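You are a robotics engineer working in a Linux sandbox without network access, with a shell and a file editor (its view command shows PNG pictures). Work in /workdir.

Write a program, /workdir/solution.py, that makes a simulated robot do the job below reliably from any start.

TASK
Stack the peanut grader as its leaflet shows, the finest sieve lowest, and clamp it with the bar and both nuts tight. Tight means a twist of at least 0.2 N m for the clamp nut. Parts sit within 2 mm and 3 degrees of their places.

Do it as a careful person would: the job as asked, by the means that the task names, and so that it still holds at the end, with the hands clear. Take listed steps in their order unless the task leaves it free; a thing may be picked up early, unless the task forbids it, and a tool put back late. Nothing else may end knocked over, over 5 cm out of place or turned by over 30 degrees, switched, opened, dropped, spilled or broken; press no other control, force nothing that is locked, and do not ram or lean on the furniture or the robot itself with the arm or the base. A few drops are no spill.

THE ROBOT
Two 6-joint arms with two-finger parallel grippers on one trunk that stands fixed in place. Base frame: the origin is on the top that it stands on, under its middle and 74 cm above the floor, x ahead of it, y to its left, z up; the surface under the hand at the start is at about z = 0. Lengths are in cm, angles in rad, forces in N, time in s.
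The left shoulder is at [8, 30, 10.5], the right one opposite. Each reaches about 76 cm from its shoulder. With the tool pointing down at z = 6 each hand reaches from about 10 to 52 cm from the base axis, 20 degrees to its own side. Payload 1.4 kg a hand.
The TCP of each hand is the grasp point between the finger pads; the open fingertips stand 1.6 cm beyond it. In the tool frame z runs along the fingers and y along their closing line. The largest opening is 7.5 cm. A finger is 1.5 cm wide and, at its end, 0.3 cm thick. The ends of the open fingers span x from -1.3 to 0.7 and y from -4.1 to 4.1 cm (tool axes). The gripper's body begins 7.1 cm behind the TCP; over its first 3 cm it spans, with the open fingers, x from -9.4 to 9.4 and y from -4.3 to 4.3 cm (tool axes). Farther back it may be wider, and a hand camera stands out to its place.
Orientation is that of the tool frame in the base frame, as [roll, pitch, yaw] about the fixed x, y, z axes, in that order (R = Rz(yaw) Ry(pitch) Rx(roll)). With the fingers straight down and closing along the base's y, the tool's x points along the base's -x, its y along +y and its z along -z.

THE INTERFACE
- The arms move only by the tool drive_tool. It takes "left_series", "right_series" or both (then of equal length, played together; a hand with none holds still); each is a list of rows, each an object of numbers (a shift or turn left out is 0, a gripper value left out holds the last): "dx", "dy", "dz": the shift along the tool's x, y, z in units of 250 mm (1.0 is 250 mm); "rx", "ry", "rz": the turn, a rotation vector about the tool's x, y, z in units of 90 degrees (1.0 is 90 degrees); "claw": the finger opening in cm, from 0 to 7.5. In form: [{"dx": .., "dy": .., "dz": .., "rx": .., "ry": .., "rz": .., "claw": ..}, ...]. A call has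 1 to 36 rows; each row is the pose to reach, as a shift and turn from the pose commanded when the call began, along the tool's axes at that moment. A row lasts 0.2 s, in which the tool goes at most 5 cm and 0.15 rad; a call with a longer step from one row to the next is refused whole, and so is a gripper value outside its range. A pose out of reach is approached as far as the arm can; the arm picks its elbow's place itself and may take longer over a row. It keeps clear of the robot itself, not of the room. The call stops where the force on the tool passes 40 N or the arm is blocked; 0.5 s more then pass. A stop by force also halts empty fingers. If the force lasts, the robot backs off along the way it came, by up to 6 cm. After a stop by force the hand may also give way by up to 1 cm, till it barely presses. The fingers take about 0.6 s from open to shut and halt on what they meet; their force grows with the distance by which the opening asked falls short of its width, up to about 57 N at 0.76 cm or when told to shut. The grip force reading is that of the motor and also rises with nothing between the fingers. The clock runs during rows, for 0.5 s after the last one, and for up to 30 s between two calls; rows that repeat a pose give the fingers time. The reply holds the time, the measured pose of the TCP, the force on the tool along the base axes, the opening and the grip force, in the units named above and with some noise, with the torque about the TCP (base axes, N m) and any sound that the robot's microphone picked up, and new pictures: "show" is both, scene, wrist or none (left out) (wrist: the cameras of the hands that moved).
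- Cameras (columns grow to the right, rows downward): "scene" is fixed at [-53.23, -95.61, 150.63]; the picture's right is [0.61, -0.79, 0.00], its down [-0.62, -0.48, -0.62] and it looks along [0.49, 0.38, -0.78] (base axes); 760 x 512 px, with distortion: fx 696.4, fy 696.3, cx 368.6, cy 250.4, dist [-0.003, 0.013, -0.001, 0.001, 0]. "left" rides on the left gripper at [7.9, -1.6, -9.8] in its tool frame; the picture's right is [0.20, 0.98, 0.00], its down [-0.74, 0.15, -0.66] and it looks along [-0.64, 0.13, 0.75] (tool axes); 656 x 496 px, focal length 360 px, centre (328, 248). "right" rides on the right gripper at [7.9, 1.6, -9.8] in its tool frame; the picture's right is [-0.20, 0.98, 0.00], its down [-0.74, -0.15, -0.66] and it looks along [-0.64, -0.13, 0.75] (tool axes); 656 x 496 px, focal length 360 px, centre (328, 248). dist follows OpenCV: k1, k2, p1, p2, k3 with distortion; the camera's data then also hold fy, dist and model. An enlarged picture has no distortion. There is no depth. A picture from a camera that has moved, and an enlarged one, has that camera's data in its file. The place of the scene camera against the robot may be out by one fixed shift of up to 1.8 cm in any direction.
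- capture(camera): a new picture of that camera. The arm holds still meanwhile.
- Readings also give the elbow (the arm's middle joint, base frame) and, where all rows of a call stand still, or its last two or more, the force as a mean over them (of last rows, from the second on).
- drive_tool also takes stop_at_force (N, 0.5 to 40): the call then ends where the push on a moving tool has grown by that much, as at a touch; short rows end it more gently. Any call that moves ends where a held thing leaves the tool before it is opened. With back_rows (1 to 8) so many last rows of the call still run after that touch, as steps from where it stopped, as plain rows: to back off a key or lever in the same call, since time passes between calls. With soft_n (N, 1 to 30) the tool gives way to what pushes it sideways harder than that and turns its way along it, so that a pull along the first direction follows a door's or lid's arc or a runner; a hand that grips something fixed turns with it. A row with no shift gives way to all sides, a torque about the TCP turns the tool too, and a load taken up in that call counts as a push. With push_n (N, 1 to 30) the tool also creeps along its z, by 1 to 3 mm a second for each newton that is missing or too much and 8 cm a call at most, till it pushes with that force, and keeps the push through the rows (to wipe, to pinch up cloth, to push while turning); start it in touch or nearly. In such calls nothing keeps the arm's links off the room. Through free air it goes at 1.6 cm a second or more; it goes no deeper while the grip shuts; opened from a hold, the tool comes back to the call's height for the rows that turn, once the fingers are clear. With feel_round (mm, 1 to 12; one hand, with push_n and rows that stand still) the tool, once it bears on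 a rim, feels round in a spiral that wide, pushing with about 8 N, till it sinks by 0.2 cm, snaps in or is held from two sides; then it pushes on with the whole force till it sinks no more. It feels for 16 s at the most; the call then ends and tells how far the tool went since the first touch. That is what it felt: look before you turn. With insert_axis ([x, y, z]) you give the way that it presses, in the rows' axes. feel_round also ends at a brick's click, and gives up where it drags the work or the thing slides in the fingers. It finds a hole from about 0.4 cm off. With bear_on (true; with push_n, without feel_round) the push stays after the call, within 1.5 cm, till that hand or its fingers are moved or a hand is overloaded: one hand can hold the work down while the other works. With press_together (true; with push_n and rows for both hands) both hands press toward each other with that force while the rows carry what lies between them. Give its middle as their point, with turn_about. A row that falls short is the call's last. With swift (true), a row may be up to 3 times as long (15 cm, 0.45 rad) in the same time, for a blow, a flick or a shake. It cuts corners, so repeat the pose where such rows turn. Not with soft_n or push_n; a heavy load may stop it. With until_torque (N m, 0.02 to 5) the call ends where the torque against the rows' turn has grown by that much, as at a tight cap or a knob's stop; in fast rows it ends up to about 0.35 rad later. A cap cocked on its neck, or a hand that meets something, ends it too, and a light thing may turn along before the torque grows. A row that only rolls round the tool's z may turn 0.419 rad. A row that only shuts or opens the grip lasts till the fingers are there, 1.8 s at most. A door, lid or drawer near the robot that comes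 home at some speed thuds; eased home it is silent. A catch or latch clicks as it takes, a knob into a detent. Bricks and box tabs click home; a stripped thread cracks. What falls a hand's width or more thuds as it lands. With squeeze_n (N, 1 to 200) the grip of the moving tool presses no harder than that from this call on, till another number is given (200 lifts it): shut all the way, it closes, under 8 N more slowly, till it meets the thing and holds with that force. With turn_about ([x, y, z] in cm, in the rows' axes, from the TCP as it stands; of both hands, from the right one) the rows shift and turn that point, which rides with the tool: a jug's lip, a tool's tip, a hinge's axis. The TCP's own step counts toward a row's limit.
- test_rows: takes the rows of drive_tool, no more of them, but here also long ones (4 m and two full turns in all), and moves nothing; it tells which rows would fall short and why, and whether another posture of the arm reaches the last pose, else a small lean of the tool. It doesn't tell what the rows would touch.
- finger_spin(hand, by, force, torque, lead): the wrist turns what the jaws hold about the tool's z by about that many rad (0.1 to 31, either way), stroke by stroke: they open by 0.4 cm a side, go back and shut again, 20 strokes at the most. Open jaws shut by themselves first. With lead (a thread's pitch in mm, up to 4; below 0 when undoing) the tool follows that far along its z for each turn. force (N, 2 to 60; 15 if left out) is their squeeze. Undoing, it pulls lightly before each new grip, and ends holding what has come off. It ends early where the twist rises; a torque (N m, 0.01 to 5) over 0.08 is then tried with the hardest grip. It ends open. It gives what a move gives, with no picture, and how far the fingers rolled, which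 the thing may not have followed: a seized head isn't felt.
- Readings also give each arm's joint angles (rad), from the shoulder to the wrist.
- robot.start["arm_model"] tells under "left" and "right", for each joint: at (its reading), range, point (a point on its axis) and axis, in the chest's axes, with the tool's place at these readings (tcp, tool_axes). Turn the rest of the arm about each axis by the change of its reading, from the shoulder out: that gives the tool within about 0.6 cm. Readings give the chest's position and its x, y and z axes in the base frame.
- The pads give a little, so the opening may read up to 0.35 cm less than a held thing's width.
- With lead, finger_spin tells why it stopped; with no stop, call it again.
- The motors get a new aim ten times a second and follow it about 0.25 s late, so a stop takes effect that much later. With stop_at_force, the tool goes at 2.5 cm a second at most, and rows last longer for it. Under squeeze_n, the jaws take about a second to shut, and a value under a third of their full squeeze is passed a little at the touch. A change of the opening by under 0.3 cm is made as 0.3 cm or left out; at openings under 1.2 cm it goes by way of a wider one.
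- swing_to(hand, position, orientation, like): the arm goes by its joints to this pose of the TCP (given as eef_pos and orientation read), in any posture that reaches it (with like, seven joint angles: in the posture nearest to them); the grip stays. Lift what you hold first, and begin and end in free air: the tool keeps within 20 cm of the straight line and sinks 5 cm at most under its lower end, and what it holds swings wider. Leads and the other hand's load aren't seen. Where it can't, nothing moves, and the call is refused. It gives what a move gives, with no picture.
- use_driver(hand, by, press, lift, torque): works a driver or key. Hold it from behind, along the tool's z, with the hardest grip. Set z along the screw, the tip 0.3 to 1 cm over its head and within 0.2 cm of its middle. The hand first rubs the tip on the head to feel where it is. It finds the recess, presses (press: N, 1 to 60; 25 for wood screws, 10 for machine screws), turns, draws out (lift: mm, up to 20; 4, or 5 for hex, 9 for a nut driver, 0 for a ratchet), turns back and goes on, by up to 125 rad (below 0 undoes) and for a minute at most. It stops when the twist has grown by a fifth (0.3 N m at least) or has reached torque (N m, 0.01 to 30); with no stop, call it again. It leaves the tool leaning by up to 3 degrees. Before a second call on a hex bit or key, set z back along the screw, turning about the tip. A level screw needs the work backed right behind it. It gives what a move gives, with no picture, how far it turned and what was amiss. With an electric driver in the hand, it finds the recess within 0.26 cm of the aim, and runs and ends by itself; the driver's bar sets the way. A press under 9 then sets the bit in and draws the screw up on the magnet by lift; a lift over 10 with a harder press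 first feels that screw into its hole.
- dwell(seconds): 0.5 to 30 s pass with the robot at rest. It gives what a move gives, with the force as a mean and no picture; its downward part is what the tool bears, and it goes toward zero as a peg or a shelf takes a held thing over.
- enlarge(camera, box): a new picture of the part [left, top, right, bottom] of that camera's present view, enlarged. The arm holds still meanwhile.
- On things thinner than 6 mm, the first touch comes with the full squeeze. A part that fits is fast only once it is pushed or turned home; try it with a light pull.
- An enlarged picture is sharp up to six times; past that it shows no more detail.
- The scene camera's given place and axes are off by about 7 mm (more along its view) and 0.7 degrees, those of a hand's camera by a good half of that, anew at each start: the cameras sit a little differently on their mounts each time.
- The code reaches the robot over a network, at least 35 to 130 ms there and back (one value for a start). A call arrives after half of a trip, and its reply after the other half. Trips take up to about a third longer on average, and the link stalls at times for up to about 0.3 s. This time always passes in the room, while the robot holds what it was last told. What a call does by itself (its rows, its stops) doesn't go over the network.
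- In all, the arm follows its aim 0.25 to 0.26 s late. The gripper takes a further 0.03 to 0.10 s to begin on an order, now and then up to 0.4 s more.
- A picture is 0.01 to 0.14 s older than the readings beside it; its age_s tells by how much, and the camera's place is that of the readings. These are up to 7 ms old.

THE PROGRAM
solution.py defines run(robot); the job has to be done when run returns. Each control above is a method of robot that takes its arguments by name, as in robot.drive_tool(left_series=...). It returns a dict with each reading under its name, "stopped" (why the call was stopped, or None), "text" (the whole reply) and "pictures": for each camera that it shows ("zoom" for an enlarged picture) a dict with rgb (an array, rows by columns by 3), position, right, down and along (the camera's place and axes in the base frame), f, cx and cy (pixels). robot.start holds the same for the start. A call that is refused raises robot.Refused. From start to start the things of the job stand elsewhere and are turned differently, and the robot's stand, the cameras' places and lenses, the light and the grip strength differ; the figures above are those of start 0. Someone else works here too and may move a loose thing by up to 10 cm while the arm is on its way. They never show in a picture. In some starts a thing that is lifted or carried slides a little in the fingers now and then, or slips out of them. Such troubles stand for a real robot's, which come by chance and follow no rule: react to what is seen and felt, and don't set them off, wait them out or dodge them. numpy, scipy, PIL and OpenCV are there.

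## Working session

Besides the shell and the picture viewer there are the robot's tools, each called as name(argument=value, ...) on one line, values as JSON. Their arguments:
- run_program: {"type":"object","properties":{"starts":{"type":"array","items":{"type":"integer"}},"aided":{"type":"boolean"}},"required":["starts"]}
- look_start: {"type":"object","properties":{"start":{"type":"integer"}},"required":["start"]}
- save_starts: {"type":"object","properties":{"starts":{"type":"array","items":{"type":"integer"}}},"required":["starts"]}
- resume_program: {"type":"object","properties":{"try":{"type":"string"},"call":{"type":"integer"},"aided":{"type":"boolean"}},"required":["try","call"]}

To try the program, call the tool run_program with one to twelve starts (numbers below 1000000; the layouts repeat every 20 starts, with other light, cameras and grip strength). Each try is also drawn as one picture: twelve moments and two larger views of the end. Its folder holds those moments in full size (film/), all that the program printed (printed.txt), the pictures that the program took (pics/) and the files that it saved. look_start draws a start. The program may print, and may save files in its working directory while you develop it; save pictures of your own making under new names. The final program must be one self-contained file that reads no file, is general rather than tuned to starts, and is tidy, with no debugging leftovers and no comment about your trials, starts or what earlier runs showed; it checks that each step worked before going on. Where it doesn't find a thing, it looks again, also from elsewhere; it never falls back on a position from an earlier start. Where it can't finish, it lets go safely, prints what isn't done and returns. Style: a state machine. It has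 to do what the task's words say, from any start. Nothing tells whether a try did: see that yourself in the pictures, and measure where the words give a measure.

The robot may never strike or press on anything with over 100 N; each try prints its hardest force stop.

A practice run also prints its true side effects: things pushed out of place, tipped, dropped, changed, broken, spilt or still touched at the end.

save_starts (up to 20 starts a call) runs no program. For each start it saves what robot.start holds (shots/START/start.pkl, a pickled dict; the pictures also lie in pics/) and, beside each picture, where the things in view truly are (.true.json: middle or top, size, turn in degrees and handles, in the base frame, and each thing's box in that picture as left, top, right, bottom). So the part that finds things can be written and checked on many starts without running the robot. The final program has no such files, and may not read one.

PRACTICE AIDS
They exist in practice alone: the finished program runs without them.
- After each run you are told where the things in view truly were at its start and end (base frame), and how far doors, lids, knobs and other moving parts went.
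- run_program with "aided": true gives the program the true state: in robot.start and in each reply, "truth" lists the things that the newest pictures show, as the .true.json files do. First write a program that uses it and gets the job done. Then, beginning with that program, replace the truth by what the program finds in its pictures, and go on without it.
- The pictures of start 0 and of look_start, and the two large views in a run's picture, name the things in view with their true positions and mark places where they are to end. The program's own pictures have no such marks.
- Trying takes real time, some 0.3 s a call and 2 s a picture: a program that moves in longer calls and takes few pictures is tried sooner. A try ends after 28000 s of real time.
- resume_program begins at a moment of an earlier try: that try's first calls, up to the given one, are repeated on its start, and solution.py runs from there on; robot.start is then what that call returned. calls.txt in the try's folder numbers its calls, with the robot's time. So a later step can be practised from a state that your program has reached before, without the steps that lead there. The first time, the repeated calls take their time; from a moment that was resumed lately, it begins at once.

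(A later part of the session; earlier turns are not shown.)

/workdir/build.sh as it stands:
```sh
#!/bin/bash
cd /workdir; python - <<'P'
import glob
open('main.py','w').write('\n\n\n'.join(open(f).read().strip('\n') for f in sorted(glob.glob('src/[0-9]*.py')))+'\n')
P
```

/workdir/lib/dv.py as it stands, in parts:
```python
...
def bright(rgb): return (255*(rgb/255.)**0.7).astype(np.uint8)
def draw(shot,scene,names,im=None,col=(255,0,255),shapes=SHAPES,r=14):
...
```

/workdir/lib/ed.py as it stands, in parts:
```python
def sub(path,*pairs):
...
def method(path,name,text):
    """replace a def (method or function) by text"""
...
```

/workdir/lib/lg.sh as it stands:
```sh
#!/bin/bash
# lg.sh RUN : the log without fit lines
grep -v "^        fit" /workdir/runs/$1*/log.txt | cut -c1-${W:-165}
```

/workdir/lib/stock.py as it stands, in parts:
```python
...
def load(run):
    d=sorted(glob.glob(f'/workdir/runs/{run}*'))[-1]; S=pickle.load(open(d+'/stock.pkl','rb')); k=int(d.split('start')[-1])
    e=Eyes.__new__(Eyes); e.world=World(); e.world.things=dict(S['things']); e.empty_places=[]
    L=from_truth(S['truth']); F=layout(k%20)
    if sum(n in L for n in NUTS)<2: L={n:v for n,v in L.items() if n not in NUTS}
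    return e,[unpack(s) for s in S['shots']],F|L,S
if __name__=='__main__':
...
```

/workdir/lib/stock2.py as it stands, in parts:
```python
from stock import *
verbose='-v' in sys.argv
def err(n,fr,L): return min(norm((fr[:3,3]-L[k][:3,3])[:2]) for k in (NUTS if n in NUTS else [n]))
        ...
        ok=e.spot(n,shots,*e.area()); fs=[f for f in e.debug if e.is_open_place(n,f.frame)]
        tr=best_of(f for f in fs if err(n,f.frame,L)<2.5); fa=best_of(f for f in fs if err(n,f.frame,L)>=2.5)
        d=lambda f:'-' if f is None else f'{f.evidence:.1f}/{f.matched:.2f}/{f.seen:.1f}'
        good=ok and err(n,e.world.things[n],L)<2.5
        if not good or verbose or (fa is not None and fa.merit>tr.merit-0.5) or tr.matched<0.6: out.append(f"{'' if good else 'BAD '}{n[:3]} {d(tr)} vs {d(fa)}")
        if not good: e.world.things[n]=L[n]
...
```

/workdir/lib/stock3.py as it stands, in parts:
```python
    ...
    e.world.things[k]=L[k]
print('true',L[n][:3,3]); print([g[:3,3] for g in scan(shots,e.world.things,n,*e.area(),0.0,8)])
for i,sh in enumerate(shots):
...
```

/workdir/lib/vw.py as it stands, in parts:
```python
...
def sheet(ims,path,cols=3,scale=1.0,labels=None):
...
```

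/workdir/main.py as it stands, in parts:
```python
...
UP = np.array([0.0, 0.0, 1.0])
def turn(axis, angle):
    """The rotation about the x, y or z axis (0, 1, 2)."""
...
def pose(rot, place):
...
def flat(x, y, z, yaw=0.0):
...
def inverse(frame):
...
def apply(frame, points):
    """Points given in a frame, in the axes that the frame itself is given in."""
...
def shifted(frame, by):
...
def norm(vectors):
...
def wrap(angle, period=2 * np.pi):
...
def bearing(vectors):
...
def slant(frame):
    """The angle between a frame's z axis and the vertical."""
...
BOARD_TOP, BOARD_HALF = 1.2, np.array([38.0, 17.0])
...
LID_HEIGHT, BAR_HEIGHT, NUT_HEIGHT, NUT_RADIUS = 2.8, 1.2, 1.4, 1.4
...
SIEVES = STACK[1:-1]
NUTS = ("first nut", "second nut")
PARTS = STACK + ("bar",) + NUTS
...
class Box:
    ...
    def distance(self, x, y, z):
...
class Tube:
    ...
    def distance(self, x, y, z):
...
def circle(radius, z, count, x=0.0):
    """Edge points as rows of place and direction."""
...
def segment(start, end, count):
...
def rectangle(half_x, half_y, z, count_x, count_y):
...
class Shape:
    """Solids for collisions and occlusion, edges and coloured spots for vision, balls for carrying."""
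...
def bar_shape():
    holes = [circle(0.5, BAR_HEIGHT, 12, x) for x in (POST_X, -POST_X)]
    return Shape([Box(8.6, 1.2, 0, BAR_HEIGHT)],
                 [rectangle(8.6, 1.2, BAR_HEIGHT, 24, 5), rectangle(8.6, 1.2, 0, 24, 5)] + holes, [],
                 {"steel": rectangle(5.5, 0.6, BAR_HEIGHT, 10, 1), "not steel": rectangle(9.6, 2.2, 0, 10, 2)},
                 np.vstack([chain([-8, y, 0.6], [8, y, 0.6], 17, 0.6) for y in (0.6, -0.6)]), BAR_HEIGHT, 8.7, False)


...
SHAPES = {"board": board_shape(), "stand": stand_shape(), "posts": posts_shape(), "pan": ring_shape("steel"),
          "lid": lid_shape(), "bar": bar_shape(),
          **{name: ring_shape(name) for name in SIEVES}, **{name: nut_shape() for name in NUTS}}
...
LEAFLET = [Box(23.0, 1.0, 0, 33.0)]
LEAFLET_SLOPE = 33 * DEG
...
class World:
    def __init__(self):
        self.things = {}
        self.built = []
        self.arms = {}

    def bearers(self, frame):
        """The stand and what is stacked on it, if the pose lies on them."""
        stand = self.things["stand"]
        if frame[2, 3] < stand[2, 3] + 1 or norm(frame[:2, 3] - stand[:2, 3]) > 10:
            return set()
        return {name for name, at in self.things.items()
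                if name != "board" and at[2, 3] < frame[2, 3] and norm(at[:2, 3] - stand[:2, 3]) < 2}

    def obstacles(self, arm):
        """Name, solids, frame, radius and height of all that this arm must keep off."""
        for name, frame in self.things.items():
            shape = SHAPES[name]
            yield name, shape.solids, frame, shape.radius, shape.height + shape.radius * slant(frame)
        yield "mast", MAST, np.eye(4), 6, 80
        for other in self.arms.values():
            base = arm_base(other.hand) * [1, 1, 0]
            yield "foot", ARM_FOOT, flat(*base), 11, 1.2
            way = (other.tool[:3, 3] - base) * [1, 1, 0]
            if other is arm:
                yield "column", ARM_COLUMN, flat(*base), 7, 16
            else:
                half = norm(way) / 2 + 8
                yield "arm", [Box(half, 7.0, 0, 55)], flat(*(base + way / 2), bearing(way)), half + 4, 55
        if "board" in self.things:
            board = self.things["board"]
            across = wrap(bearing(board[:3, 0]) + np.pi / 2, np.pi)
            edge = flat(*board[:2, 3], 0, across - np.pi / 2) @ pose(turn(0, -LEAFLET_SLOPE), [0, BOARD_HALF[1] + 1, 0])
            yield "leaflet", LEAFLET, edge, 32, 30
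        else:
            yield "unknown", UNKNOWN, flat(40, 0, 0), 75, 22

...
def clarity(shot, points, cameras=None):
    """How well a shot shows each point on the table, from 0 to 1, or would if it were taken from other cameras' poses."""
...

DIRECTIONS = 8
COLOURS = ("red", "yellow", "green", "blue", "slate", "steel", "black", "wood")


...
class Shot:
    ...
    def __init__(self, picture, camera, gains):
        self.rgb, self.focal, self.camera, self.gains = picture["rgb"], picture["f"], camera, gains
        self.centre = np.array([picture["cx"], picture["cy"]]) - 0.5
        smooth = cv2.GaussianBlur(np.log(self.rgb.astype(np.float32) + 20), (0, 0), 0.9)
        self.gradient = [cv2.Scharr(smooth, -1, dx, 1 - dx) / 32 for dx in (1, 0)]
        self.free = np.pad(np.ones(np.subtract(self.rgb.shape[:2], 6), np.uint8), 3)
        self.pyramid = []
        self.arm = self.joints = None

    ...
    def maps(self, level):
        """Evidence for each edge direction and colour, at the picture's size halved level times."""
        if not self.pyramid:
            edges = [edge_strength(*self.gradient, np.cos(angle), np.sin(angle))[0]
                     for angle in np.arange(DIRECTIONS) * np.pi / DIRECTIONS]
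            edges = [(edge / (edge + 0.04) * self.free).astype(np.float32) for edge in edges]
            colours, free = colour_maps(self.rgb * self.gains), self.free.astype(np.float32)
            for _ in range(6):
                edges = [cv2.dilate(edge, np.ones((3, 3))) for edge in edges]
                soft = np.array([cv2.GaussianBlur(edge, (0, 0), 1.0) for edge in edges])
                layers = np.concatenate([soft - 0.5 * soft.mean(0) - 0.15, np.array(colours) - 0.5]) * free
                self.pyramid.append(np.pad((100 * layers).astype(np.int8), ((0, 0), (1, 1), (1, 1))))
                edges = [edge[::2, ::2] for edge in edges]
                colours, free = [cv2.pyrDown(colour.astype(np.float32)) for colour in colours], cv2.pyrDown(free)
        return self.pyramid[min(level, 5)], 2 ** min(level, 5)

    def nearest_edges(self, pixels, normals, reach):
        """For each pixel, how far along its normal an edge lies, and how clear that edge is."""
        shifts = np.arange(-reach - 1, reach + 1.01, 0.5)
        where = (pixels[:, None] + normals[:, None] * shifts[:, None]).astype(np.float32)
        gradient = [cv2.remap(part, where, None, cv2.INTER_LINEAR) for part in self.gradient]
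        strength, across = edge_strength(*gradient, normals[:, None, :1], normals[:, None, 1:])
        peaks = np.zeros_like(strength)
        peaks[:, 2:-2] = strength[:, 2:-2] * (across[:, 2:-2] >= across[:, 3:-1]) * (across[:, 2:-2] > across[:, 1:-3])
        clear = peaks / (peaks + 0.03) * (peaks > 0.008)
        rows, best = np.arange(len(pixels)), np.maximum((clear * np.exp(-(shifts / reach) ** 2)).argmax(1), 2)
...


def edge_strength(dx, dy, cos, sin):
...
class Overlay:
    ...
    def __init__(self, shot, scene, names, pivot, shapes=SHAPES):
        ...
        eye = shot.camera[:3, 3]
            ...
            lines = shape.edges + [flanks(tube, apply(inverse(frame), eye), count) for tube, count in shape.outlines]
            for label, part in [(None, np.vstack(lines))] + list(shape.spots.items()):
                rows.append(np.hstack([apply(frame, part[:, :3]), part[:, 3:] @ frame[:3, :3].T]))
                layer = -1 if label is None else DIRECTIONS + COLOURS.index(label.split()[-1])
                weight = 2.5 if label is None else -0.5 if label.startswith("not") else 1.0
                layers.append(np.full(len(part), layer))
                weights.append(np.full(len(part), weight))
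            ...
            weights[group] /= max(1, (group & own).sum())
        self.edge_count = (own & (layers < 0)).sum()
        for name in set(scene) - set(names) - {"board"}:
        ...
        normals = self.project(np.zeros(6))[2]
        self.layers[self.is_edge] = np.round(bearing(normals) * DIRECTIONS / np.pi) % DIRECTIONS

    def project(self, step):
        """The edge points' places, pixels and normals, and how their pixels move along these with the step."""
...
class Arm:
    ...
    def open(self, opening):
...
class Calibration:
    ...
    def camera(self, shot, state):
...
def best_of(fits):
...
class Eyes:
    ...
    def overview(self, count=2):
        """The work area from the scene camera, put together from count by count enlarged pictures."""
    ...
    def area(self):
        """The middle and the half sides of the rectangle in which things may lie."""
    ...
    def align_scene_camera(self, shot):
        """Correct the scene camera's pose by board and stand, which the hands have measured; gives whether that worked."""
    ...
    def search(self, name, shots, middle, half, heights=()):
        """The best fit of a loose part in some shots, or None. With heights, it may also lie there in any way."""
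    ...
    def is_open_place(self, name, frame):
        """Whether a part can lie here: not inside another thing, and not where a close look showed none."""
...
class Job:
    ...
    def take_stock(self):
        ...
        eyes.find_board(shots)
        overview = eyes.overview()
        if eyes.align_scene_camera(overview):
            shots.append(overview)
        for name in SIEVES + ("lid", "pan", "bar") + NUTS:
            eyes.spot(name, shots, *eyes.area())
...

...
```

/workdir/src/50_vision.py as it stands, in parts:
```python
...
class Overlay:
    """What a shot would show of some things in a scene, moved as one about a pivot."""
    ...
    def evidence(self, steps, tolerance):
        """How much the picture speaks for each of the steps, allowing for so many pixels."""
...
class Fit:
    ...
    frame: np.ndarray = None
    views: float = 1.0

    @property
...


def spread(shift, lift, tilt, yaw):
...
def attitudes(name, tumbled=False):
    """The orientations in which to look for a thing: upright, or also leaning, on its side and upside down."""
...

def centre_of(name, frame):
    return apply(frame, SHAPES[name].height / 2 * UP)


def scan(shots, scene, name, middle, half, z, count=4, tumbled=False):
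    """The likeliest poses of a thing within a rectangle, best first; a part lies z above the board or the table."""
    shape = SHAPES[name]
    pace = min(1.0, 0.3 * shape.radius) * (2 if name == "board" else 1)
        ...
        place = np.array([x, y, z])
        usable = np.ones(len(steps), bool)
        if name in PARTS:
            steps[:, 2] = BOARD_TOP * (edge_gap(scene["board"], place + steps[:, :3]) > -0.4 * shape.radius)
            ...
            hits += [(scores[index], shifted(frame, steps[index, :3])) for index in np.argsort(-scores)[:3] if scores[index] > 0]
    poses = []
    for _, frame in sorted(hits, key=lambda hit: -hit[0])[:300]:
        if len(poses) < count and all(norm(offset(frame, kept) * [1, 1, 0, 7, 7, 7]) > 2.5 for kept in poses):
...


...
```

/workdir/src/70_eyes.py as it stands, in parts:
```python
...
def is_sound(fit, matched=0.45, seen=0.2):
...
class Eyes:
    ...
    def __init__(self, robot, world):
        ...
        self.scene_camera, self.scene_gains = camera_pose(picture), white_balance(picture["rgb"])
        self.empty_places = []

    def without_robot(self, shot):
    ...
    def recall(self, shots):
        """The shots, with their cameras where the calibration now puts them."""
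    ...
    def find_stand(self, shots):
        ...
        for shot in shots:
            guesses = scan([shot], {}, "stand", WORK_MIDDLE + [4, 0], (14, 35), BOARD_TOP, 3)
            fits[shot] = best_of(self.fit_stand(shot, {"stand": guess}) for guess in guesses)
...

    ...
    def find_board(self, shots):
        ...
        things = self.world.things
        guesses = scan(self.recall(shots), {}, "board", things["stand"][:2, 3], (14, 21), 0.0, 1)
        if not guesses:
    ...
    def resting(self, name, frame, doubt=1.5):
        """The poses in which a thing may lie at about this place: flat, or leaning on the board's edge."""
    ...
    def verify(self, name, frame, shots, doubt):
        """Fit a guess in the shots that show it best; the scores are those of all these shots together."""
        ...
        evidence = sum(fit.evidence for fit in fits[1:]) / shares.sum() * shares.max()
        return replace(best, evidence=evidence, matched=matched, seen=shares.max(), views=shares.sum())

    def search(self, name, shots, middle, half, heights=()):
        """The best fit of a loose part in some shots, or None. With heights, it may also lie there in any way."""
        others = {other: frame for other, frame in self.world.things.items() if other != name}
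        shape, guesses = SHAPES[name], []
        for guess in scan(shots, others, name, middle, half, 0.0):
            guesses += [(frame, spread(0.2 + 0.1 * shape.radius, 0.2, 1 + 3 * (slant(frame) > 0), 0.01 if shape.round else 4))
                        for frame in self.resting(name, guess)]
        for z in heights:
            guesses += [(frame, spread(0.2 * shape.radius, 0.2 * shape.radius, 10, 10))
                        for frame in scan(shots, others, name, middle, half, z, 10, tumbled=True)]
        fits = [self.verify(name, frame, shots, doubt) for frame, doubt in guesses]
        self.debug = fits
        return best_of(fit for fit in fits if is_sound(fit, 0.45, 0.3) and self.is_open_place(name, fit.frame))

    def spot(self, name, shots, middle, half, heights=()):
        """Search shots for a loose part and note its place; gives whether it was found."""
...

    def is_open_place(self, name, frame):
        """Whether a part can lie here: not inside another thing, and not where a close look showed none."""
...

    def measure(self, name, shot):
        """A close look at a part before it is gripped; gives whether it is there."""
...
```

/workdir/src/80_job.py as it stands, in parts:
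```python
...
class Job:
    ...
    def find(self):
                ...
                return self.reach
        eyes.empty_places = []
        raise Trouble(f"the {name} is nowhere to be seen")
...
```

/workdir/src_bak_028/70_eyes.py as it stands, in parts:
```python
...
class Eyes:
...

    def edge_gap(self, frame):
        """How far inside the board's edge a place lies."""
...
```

View /workdir/runs/031_start49/film.png

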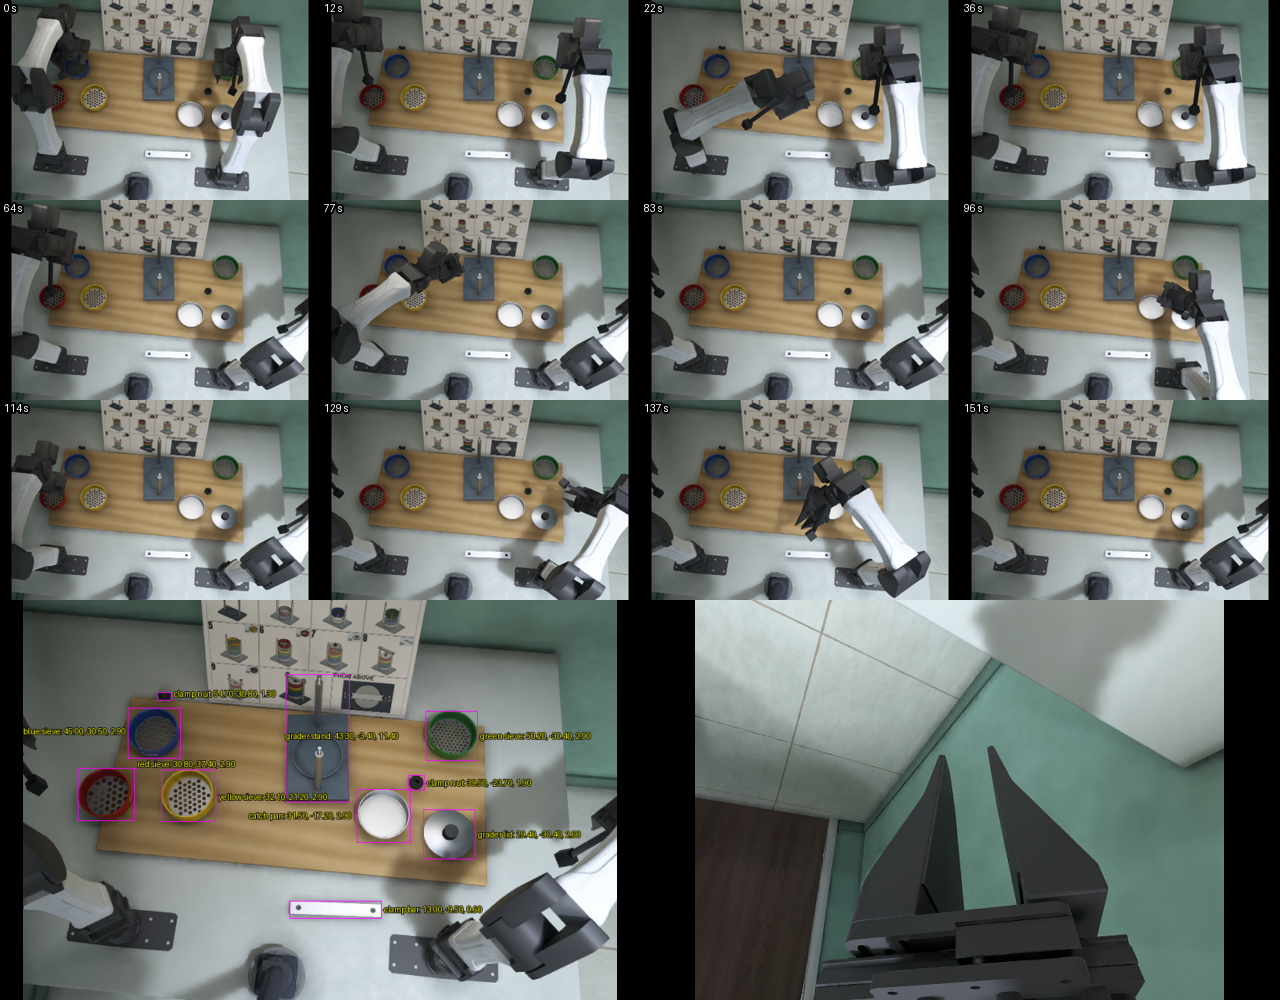

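```bash
cd /workdir; PYTHONPATH=lib python - <<'P'
from ed import *
sub('50_vision','''        self.gradient = [cv2.Scharr(smooth, -1, dx, 1 - dx) / 32 for dx in (1, 0)]
''','''        self.gradient = [(cv2.Scharr(smooth, -1, dx, 1 - dx) / 32 / GRADIENT_STEP).astype(np.int16) for dx in (1, 0)]
''','DIRECTIONS = 8\n','DIRECTIONS = 8\nGRADIENT_STEP = np.float32(1e-4)\n',
'''            edges = [edge_strength(*self.gradient, np.cos(angle), np.sin(angle))[0]
                     for angle in np.arange(DIRECTIONS) * np.pi / DIRECTIONS]
''','''            gradient = [part * GRADIENT_STEP for part in self.gradient]
            edges = [edge_strength(*gradient, np.cos(angle), np.sin(angle))[0]
                     for angle in np.linspace(0, np.pi, DIRECTIONS, endpoint=False, dtype=np.float32)]
''','cv2.INTER_LINEAR) for part in self.gradient]','cv2.INTER_LINEAR) * GRADIENT_STEP for part in self.gradient]')
sub('80_job','''        overview = eyes.overview()
        if eyes.align_scene_camera(overview):
            shots.append(overview)
''','''        eyes.align_scene_camera(eyes.overview())
''')
sub('20_shapes','''[rectangle(8.6, 1.2, BAR_HEIGHT, 24, 5), rectangle(8.6, 1.2, 0, 24, 5)] + holes''','''[rectangle(8.6, 1.2, BAR_HEIGHT, 16, 7), rectangle(8.6, 1.2, 0, 12, 5)] + holes''','circle(0.5, BAR_HEIGHT, 12, x)','circle(0.5, BAR_HEIGHT, 16, x)')
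sub('../lib/stock',"for s in S['shots']]","for s in S['shots'] if s['hand']!='scene']")
P
./build.sh; cd lib; (python stock2.py 030_start20 030_start23 031_start41 031_start42 031_start45 > /tmp/a.txt &  python stock2.py 031_start47 031_start48 031_start30 031_start31; wait; cat /tmp/a.txt); ls ../runs/031*/stock.pkl
```

```text
031_start47 18s BAD blu - vs 1.7/0.77/1.0 | gre 1.7/0.58/1.0 vs 1.0/0.85/1.0
031_start48 18s 
031_start30 19s blu 1.7/0.62/1.0 vs 0.9/0.84/1.0 | gre 1.7/0.71/1.0 vs 1.0/0.82/1.0
031_start31 19s bar 1.7/0.88/1.0 vs 1.6/0.82/0.9
030_start20 17s red 1.9/0.59/1.0 vs 0.8/0.78/1.0
030_start23 17s yel 1.4/0.89/0.9 vs 0.8/0.84/1.0 | BAD bar - vs 1.8/0.89/0.9
031_start41 18s red 1.8/0.59/1.0 vs 0.9/0.72/1.0
031_start42 19s BAD blu - vs 1.6/0.72/1.0 | BAD gre - vs 1.8/0.71/1.0 | BAD lid - vs 2.3/0.92/1.0 | BAD fir - vs 1.8/0.85/1.0 | BAD sec - vs 1.7/0.86/1.0
031_start45 10s BAD blu 1.1/0.83/0.6 vs 0.9/0.84/1.0 | yel 1.3/0.87/0.8 vs 0.9/0.83/1.0
../runs/031_start30/stock.pkl
../runs/031_start31/stock.pkl
../runs/031_start41/stock.pkl
../runs/031_start42/stock.pkl
../runs/031_start45/stock.pkl
../runs/031_start47/stock.pkl
../runs/031_start48/stock.pkl
```

```bash
cd /workdir/lib; python - <<'P'
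s=open('stock.py').read()
s=s.replace("    return e,[unpack","    F=F|L; B=e.world.things['board']; T=F['board']; T=T if B[:3,0]@T[:3,0]>0 else T@flat(0,0,0,np.pi); G=B@inverse(T); F={k:G@v for k,v in F.items()}; L={}\n    return e,[unpack")
open('stock.py','w').write(s)
P
cat > stock4.py <<'P'
from stock import *
ims=[];lab=[]
for a in sys.argv[1:]:
    run,n=a.split(':'); e,shots,L,S=load(run)
    for k in SIEVES+('lid','pan','bar')+NUTS:
        if k==n: break
        e.world.things[k]=L[k]
    e.search(n,shots,*e.area()); f=best_of(f for f in e.debug if e.is_open_place(n,f.frame)); print(a,f.frame[:3,3],L[n][:3,3])
    for fr in (f.frame,L[n]):
      for sh in sorted(shots,key=lambda s:-clarity(s,apply(fr,SHAPES[n].balls[:,:3])).mean())[:2]:
        im=(bright(sh.rgb)*(0.6+0.4*sh.free[...,None])).astype(np.uint8); ims.append(draw(sh,{n:fr},[n],im,(255,0,255),SHAPES,8)); lab.append(f'{a} {clarity(sh,apply(fr,SHAPES[n].balls[:,:3])).mean():.2f}')
sheet(ims,'/workdir/view/a.png',4,0.7,lab)
P
python stock4.py 030_start23:bar 031_start31:bar 031_start45:blue
```

```text
030_start23:bar [52.05 -9.29  1.09] [ 14.74 -38.73   0.  ]
031_start31:bar [14.78  7.89  0.84] [14.83  7.65  0.8 ]
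031_start45:blue [23.89 31.97  1.39] [40.26 29.45  1.2 ]
```

View /workdir/view/a.png

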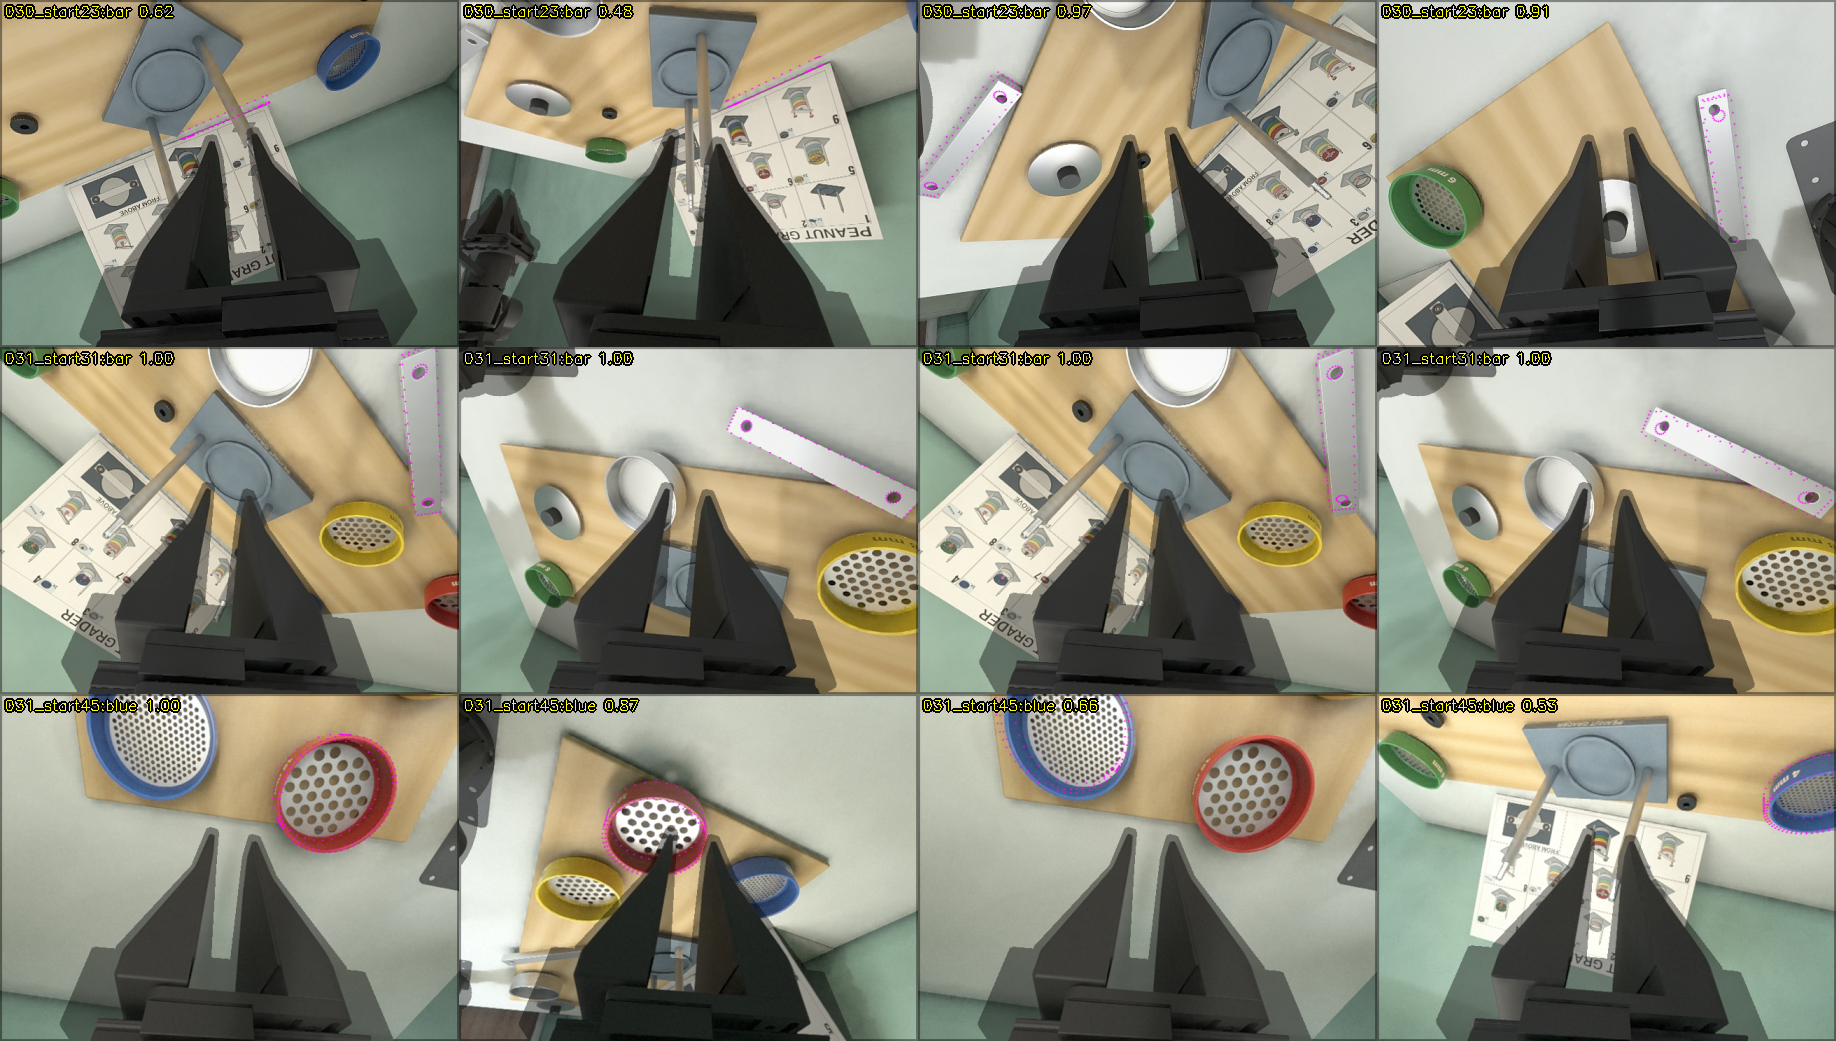

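```bash
cd /workdir; PYTHONPATH=lib python - <<'P'
from ed import *
sub('50_vision','''def scan(shots, scene, name, middle, half, z, count=4, tumbled=False):
    """The likeliest poses of a thing within a rectangle, best first; a part lies z above the board or the table."""
''','''def scan(shots, name, middle, half, z, count=4, tumbled=False, world=None):
    """The likeliest poses of a thing at height z within a rectangle, best first.

    With a world, z counts from the board or the table, and only places that are open to the thing count.
    """
''')
s=open('src/50_vision.py').read()
a=s.index("        usable = np.ones(len(steps), bool)\n"); b=s.index("    poses = []\n")
s=s[:a]+'''        views = [(shot, 1.0) for shot in shots]
        if world is not None:
            steps[:, 2] = BOARD_TOP * (edge_gap(world.things["board"], place + steps[:, :3]) > -0.4 * shape.radius)
            views = [(shot, clarity(shot, place + steps[:, :3])) for shot in shots]
            views = [(shot, weights) for shot, weights in views if weights.max() > 0.1]
        for rot in attitudes(name, tumbled) if views else ():
            sag = (shape.radius if shape.round else 0) * norm(rot[:2, 2]) + shape.height * max(0, -rot[2, 2])
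            frame, scores = pose(rot, place + sag * UP), 0
            for shot, weights in views:
                tolerance = max(2.0, 0.8 * pace * shot.focal / max(norm(place - shot.camera[:3, 3]), 12))
                scores += weights * Overlay(shot, {name: frame}, [name], place).evidence(steps, tolerance)
            frames = shifted(frame, steps[:, :3])
            scores *= (world is None or world.is_open(name, frames)) / (0.5 + sum(weights for _, weights in views))
            hits += [(scores[index], frames[index]) for index in np.argsort(-scores)[:3] if scores[index] > 0]
'''+s[b:]
a=s.index("def centre_of"); b=s.index("def scan(")
co=s[a:b]; s=s[:a]+s[b:]
s=s.replace("    views: float = 1.0\n","")
open('src/50_vision.py','w').write(s)
sub('20_shapes','def edge_gap(',co+'def edge_gap(')
sub('30_world','''        self.arms = {}

''','''        self.arms = {}
        self.empty_places = []

    def leaflet(self):
        """The frame of the leaflet, were it to stand right behind the board."""
        board = self.things["board"]
        along = wrap(bearing(board[:3, 0]) + np.pi / 2, np.pi) - np.pi / 2
        return flat(*board[:2, 3], 0, along) @ pose(turn(0, -LEAFLET_SLOPE), [0, BOARD_HALF[1] + 1, 0])

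    def is_open(self, name, frames):
        """Whether a part can lie in these poses: not in another thing's place, and not where a close look showed none."""
        shape, centres = SHAPES[name], centre_of(name, frames)
        free = (centres[..., 2] > -1) & (distance(LEAFLET, self.leaflet(), centres) > 1.8)
        known = [(other, centre_of(other, at)) for other, at in self.things.items() if other != name]
        for other, centre in known + self.empty_places:
            if SHAPES[other].height == shape.height and other in PARTS:
                free &= norm(centres - centre) > min(2.2, 0.45 * shape.radius + 0.9)
        for other, _ in known:
            solids, at = SHAPES[other].solids, self.things[other]
            on_top = (centres[..., 2] > at[2, 3] + shape.height / 2 + 0.5) | (other == "board")
            aside = distance(solids, at, centres * [1, 1, 0] + (at[2, 3] + 0.3) * UP) > 0.5 * shape.radius * shape.round
            free &= (on_top | aside) & (distance(solids, at, centres) > -0.3)
        return free

''','''            board = self.things["board"]
            across = wrap(bearing(board[:3, 0]) + np.pi / 2, np.pi)
            edge = flat(*board[:2, 3], 0, across - np.pi / 2) @ pose(turn(0, -LEAFLET_SLOPE), [0, BOARD_HALF[1] + 1, 0])
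            yield "leaflet", LEAFLET, edge, 32, 30
''','''            yield "leaflet", LEAFLET, self.leaflet(), 32, 30
''')
s=open('src/70_eyes.py').read()
a=s.index("    def is_open_place"); b=s.index("    def measure(")
s=s[:a]+s[b:]
s=s.replace('        self.empty_places = []\n','').replace('scan([shot], {}, "stand"','scan([shot], "stand"').replace('scan(self.recall(shots), {}, "board"','scan(self.recall(shots), "board"').replace(', views=shares.sum())',')')
open('src/70_eyes.py','w').write(s)
method('70_eyes','search','''
    def search(self, name, shots, middle, half, heights=()):
        """The best fit of a loose part in some shots, or None. With heights, it may also lie there in any way."""
        shape, guesses = SHAPES[name], []
        for guess in scan(shots, name, middle, half, 0.0, 5, world=self.world):
            guesses += [(frame, spread(0.2 + 0.1 * shape.radius, 0.2, 1 + 3 * (slant(frame) > 0), 0.01 if shape.round else 4))
                        for frame in self.resting(name, guess)]
        for z in heights:
            guesses += [(frame, spread(0.2 * shape.radius, 0.2 * shape.radius, 10, 10))
                        for frame in scan(shots, name, middle, half, z, 10, True, self.world)]
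        fits = [self.verify(name, frame, shots, doubt) for frame, doubt in guesses]
        self.debug = fits
        fits = [fit for fit in fits if is_sound(fit, 0.5, 0.3) and fit.evidence > 1.05 * fit.seen and self.world.is_open(name, fit.frame)]
        return max(fits, key=lambda fit: fit.merit / (fit.seen + 0.3), default=None)
''')
s=open('src/80_job.py').read().replace('eyes.empty_places','world.empty_places').replace('self.world.empty_places.append','world.empty_places.append'); open('src/80_job.py','w').write(s)
P
sed -i 's/e.is_open_place(/e.world.is_open(/g' lib/stock[234].py; sed -i 's/best_of(f for f in fs if err(n,f.frame,L)<2.5)/bo(f for f in fs if err(n,f.frame,L)<2.5)/; s/best_of(f for f in fs if err(n,f.frame,L)>=2.5)/bo(f for f in fs if err(n,f.frame,L)>=2.5)/; s/fa.merit>tr.merit-0.5) or tr.matched<0.6/fa.matched>.5 and fa.evidence>1.0*fa.seen) or tr.matched<0.58 or tr.evidence<1.3*tr.seen or tr.seen<.6/; s/^verbose=/bo=lambda fs:max(fs,key=lambda f:f.merit\/(f.seen+.3),default=None)\nverbose=/' lib/stock2.py
./build.sh; cd lib; (python stock2.py 030_start20 030_start23 031_start41 031_start42 031_start45 > /tmp/a.txt &  python stock2.py 031_start47 031_start48 031_start30 031_start31; wait; cat /tmp/a.txt)
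```

```text
031_start47 22s gre 1.7/0.57/1.0 vs 1.0/0.85/1.0
031_start48 21s blu 1.7/0.73/1.0 vs 1.0/0.79/1.0 | gre 1.8/0.65/1.0 vs 1.0/0.78/1.0
031_start30 24s blu 1.7/0.62/1.0 vs 1.0/0.82/1.0 | gre 1.7/0.70/1.0 vs 1.0/0.82/1.0
031_start31 19s blu 1.7/0.79/1.0 vs 1.0/0.89/1.0 | gre 1.8/0.82/1.0 vs 1.0/0.89/1.0 | pan 1.3/0.80/1.0 vs 0.7/0.29/1.0
030_start20 21s 
030_start23 20s BAD bar - vs 0.9/0.33/1.0
031_start41 21s 
031_start42 20s 
031_start45 13s 
```

```bash
cd /workdir/lib; sed -i 's/scan(shots,e.world.things,n,\*e.area(),0.0,8)/scan(shots,n,*e.area(),0.0,30,world=e.world)/; s/print(\[g\[:3,3\] for/print([(*g[:2,3].round().astype(int).tolist(),round(bearing(g[:3,0])\/DEG)) for/' stock3.py; python stock3.py 030_start23 bar
```

```text
true [ 14.74 -38.73   0.  ]
[(52, -44, -90), (50, -15, 75), (40, 20, 0), (56, -7, 68), (54, -46, -75), (16, -38, 75), (60, -43, -23), (58, -11, -90), (16, -30, -90), (58, -10, 52), (58, -11, 82), (50, -22, -82), (50, 1, -90), (52, -44, 82), (16, -38, -90), (50, -15, 52), (50, -4, -82), (58, -9, -75), (50, -9, -75), (50, -11, 82), (50, -16, -90), (58, -11, -60), (58, -10, 30), (38, -58, 0), (58, -13, 60), (56, -7, -60), (60, -10, 0), (60, -29, -15), (58, -14, -60), (58, -25, 52)]
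0 clar 0.42 0.42 ev 1.08 fit 1.18 0.74 1.00 [-0.   -0.32  0.11]
2 clar 0.97 1.00 ev 1.12 fit 1.35 0.87 0.95 [ 0.26 -0.34 -0.03]
6 clar 0.12 0.00 ev 0.25 fit 0.50 0.74 0.41 [ 0.36 -0.18  0.02]
7 clar 0.02 0.02 ev 1.08 fit 1.21 0.67 0.99 [ 0.53 -0.15  0.16]
15 clar 0.10 0.00 ev 0.17 fit 0.35 0.94 0.34 [ 0.08 -0.56 -0.09]
18 clar 0.91 1.00 ev 0.89 fit 1.23 0.78 0.76 [ 0.17 -0.6  -0.11]
19 clar 0.38 0.00 ev 0.48 fit 0.69 1.00 0.43 [ 0.39 -0.32 -0.39]
[ 51.7  -42.14   1.06] 1.13 0.31 0.94 False
[ 52.42 -42.52   1.11] 1.08 0.36 0.87 False
[ 52.61 -14.91   1.34] 0.96 0.37 0.80 False
[ 52.79 -14.76   1.06] 1.13 0.55 0.79 False
[38.62 20.3   1.23] 0.90 0.31 0.94 True
[40.56 20.37  1.14] 0.90 0.30 1.00 True
[54.73 -8.91  0.07] 1.18 0.50 1.00 False
[51.97 -9.2   0.94] 1.42 0.58 1.00 False
[ 53.94 -46.64   0.03] 0.68 0.23 0.98 True
[ 52.71 -45.09   1.06] 0.88 0.32 0.95 True
```

```bash
cd /workdir; PYTHONPATH=lib python - <<'P'
from ed import *
sub('50_vision','''            for label, part in [(None, np.vstack(lines))] + list(shape.spots.items()):
''','''            for label, part in [("edge", np.vstack(lines))] + list(shape.spots.items()):
''','''                layer = -1 if label is None else DIRECTIONS + COLOURS.index(label.split()[-1])
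                weight = 2.5 if label is None else -0.5 if label.startswith("not") else 1.0
''','''                layer = -1 if label.endswith("edge") else DIRECTIONS + COLOURS.index(label.split()[-1])
                weight = (2.5 if layer < 0 else 1.0) * (-0.5 if label.startswith("not") else 1.0)
''','(own & (layers < 0)).sum()','(own & (layers < 0) & (weights > 0)).sum()',
'''DIRECTIONS / np.pi) % DIRECTIONS
''','''DIRECTIONS / np.pi) % DIRECTIONS
        self.is_edge &= self.weights > 0
''')
sub('20_shapes','''    return Shape([Box(8.6, 1.2, 0, BAR_HEIGHT)],''','''    beyond = [segment([9.6 * x, 1.2 * y, BAR_HEIGHT], [13 * x, 1.2 * y, BAR_HEIGHT], 4) for x in (1, -1) for y in (1, -1)]
    return Shape([Box(8.6, 1.2, 0, BAR_HEIGHT)],''','''"not steel": rectangle(9.6, 2.2, 0, 10, 2)},''','''"not steel": rectangle(9.6, 2.2, 0, 10, 2),
                  "not edge": np.vstack(beyond)},''')
sub('30_world','''        free = (centres[..., 2] > -1) & (distance(LEAFLET, self.leaflet(), centres) > 1.8)
''','''        along, behind, _ = np.moveaxis(apply(inverse(self.leaflet()), centres), -1, 0)
        free = (centres[..., 2] > -1) & ((behind < -2.8) | (np.abs(along) > LEAFLET[0].half_x))
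''')
sub('70_eyes','half, 0.0, 5, world','half, 0.0, 6, world')
P
./build.sh; cd lib; python stock3.py 030_start23 bar | head -2 | cut -c1-200;  (python stock2.py -v 030_start20 030_start23 031_start41 031_start42 031_start45 > /tmp/a.txt &  python stock2.py -v 031_start47 031_start48 031_start30 031_start31; wait; cat /tmp/a.txt) | sed 's/ blu.*| pan/ pan/'
```

```text
true [ 14.74 -38.73   0.  ]
[(60, -43, -15), (16, -39, 75), (30, -36, 15), (28, -58, -7), (14, -39, -90), (54, -45, -75), (44, -58, 7), (16, 11, 82), (58, -45, -38), (16, -30, -90), (56, -47, -45), (56, -44, -52), (40, -58, -7),
031_start47 24s pan 1.4/0.80/1.0 vs 0.5/0.17/1.0 | bar 2.1/0.69/1.0 vs 0.7/0.24/1.0 | fir 1.8/0.78/1.0 vs 0.8/0.36/1.0 | sec 1.7/0.79/1.0 vs 0.8/0.37/1.0
031_start48 26s pan 1.3/0.74/1.0 vs 0.5/0.17/1.0 | bar 1.7/0.83/0.9 vs 0.9/0.28/1.0 | fir 1.8/0.89/1.0 vs 0.8/0.34/1.0 | sec 1.7/0.84/1.0 vs 0.8/0.31/1.0
031_start30 25s pan 1.5/0.84/1.0 vs 0.5/0.16/1.0 | bar 2.0/0.68/1.0 vs 0.9/0.13/1.0 | fir 1.7/0.78/1.0 vs 0.5/0.32/0.5 | sec 1.4/0.79/1.0 vs 0.5/0.32/0.5
031_start31 25s pan 1.3/0.77/0.9 vs 0.4/0.21/1.0 | bar 1.7/0.87/1.0 vs 0.7/0.15/0.9 | fir 1.8/0.86/1.0 vs 0.6/0.38/0.5 | sec 1.8/0.84/1.0 vs 0.6/0.38/0.5
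030_start20 22s pan 1.4/0.78/1.0 vs 0.5/0.16/1.0 | bar 2.1/0.71/1.0 vs 1.0/0.31/1.0 | fir 1.8/0.88/1.0 vs 0.7/0.38/0.7 | sec 1.7/0.76/1.0 vs 0.7/0.40/0.7
030_start23 23s pan 1.3/0.85/1.0 vs 0.7/0.21/1.0 | bar 1.5/0.86/0.9 vs 1.1/0.42/1.0 | fir 1.9/0.88/1.0 vs 0.8/0.30/1.0 | sec 1.8/0.87/1.0 vs 0.8/0.31/1.0
031_start41 22s pan 1.3/0.72/1.0 vs 0.6/0.17/1.0 | bar 1.6/0.75/1.0 vs 1.0/0.25/1.0 | fir 1.7/0.80/1.0 vs 0.9/0.37/0.7 | sec 1.6/0.88/1.0 vs 0.9/0.37/0.7
031_start42 20s pan 1.4/0.83/1.0 vs 0.5/0.18/1.0 | bar 1.9/0.74/1.0 vs 0.8/0.29/0.9 | fir 1.8/0.85/1.0 vs 0.7/0.38/1.0 | sec 1.8/0.75/1.0 vs 0.7/0.38/1.0
031_start45 17s pan 1.6/0.81/1.0 vs 0.5/0.14/1.0 | bar 2.0/0.74/1.0 vs 0.8/0.23/1.0 | fir 1.8/0.85/1.0 vs 0.5/0.41/0.6 | sec 1.8/0.72/1.0 vs 0.5/0.41/0.6
```

```bash
cd /workdir; W=200 lib/lg.sh 028_start9 | grep -v "settle" | sed -n 8,60p
```

```text
grasp pan [38] t=88 cpu=20 real=103
    shut [42] 0.33
carry pan [44] t=96 cpu=20 real=112
    sight [46] [  1.79 -11.9   -1.58] [-0.61  0.84 -0.2 ] load [ 1.83 -4.78  2.42] F [-0.8, 0.4, 2.1] TRUE [-0.16 11.96  2.95] tilt 0
align pan [47] t=108 cpu=21 real=128
    sight [48] [ 0.45  0.07 -1.47] [-0.21 -0.3   0.21] load [ 1.79 -4.79  2.48] F [-5.6, 6.3, -2.5] TRUE [-0.2   0.02  2.75] tilt 0
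    sight [55] [-0.01  0.25 -1.13] [-0.35  0.03  0.3 ] load [ 1.79 -4.79  2.49] F [-4.7, 4.2, -2.9] TRUE [ 0.18 -0.22  2.45] tilt 0
    sight [61] [ 0.   -0.02 -0.91] [0.24 0.21 0.08] load [ 1.75 -4.77  2.54] F [2.9, -2.4, -2.5] TRUE [0.11 0.09 2.25] tilt 0
lower pan [61] t=124 cpu=22 real=148
    sight [63] [-0.08  0.1  -0.36] [0.57 0.4  0.06] load [ 1.76 -4.83  2.53] F [-0.7, -0.3, 5.1] TRUE [ 0.1  -0.01  1.75] tilt 0
align pan [64] t=128 cpu=22 real=158
    sight [65] [ 0.29 -0.21 -0.57] [-0.22 -0.72  0.06] load [ 1.73 -4.77  2.55] F [0.1, -0.5, -6.0] TRUE [-0.17  0.32  1.85] tilt 0
    sight [72] [ 0.07 -0.14 -1.05] [-0.27 -0.09  0.01] load [ 1.75 -4.78  2.54] F [-1.2, 2.2, -3.8] TRUE [0.12 0.19 2.35] tilt 0
    sight [78] [-0.05 -0.08 -1.08] [-0.33  0.05  0.06] load [ 1.75 -4.78  2.55] F [-3.8, 3.3, -3.5] TRUE [0.11 0.09 2.45] tilt 0
lower pan [78] t=144 cpu=23 real=182
    sight [80] [-0.12  0.15 -0.26] [0.29 0.42 0.33] load [ 1.73 -4.83  2.55] F [-2.1, 1.2, 3.8] TRUE [ 0.1  -0.01  1.65] tilt 0
align pan [81] t=148 cpu=23 real=192
    sight [82] [ 0.08  0.03 -0.51] [ 0.05 -0.03  0.36] load [ 1.75 -4.81  2.52] F [-0.3, 1.6, -5.2] TRUE [0.01 0.1  1.85] tilt 0
    sight [89] [ 0.13 -0.12 -1.09] [-0.44 -0.51 -0.09] load [ 1.79 -4.77  2.45] F [4.4, -4.8, -0.8] TRUE [0.01 0.1  2.45] tilt 0
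    sight [95] [ 0.04 -0.03 -1.08] [-0.1   0.36 -0.1 ] load [ 1.8  -4.78  2.47] F [0.8, -1.5, -2.0] TRUE [0.11 0.09 2.45] tilt 0
lower pan [95] t=164 cpu=24 real=213
    sight [97] [-0.12  0.15 -0.29] [0.33 0.48 0.08] load [ 1.77 -4.81  2.49] F [-1.6, 0.4, 4.7] TRUE [ 0.09 -0.11  1.75] tilt 0
align pan [98] t=168 cpu=24 real=224
    sight [99] [ 0.14 -0.02 -0.34] [-0.18 -0.49  0.06] load [ 1.77 -4.81  2.47] F [0.7, -0.2, -4.8] TRUE [0.01 0.1  1.75] tilt 0
    sight [106] [-0.04  0.14 -1.47] [0.45 0.59 0.07] load [ 1.78 -4.8   2.5 ] F [-3.8, 3.0, -2.6] TRUE [ 0.19 -0.12  2.85] tilt 0
    sight [112] [ 0.06  0.01 -1.04] [-0.11 -0.05  0.08] load [ 1.78 -4.81  2.51] F [-0.5, -0.6, -3.3] TRUE [0.11 0.09 2.45] tilt 0
lower pan [112] t=184 cpu=25 real=245
    sight [114] [-0.02  0.09 -0.29] [-0.08  0.06  0.16] load [ 1.74 -4.79  2.51] F [-1.1, -0.3, 4.6] TRUE [ 0.1  -0.01  1.65] tilt 0
align pan [115] t=188 cpu=25 real=255
    sight [116] [ 0.09  0.02 -0.65] [-0.49 -0.48  0.17] load [ 1.76 -4.82  2.5 ] F [-1.5, 0.5, -4.7] TRUE [0.01 0.1  2.05] tilt 0
    sight [123] [ 0.08 -0.04 -1.08] [-0.46 -0.04  0.15] load [ 1.78 -4.78  2.48] F [-1.7, 1.9, -3.8] TRUE [0.01 0.1  2.45] tilt 0
lower pan [123] t=197 cpu=25 real=269
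    sight [125] [0.25 0.14 0.29] [-0.19 -0.4   0.35] load [ 1.77 -4.81  2.48] F [0.0, -0.7, 5.5] TRUE [ 0.1  -0.01  1.35] tilt 0
    relax [125] twist -0.02 F [0.0, -0.7, 5.5] grip 50.0
release pan [126] t=201 cpu=25 real=280
    placed [129] pan [ 0.17 -0.03  1.3 ] tilt 0.5 TRUE [ 0.1  -0.01  1.35] tilt 0
choose pan [129] t=205 cpu=26 real=284
reach blue [131] t=210 cpu=26 real=289
    plan blue left lean 40 side 1.0 pick -10 place [-15.  40.] final True goal [42.12 -2.52  5.35] slant 0
grasp blue [134] t=217 cpu=27 real=295
    shut [140] 0.3
carry blue [142] t=227 cpu=27 real=308
    sight [144] [  2.24 -11.68  -1.52] [-0.58 -1.65  0.69] load [ 1.93 -4.8   2.64] F [-2.0, 1.0, 0.7] TRUE [-0.67 11.8   5.65] tilt 0
align blue [145] t=234 cpu=27 real=318
    sight [146] [-0.08 -0.3  -1.42] [-0.49 -0.39 -0.01] load [ 1.94 -4.83  2.65] F [-5.1, 6.0, -2.9] TRUE [0.13 0.39 5.55] tilt 0
    sight [153] [ 0.2  -0.03 -0.79] [ 0.1   0.31 -0.  ] load [ 1.94 -4.82  2.66] F [1.0, 0.4, -0.8] TRUE [-0.09  0.11  4.95] tilt 0
    sight [156] [-0.01  0.07 -1.3 ] [-0.34 -0.37  0.12] load [ 1.94 -4.82  2.66] F [-4.1, 4.8, -3.4] TRUE [-0.    0.    5.45] tilt 0
lower blue [156] t=246 cpu=28 real=338
    sight [158] [-0.24  0.16  0.02] [0.21 0.52 0.16] load [ 1.93 -4.83  2.67] F [1.7, -0.9, 6.1] TRUE [ 0.1  -0.01  4.15] tilt 0
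centre blue [158] t=249 cpu=28 real=346
    sight [165] [ 0.16 -0.01 -0.05] [-0.04 -0.13 -0.33] load [ 1.94 -4.82  2.65] F [4.0, -3.2, 0.2] TRUE [-0.09  0.11  4.15] tilt 0
    sight [169] [ 0.02  0.07 -0.31] [0.17 0.41 0.1 ] load [ 1.95 -4.82  2.65] F [-1.5, 1.5, -0.3] TRUE [-0.    0.    4.45] tilt 0
release blue [169] t=262 cpu=29 real=382
```

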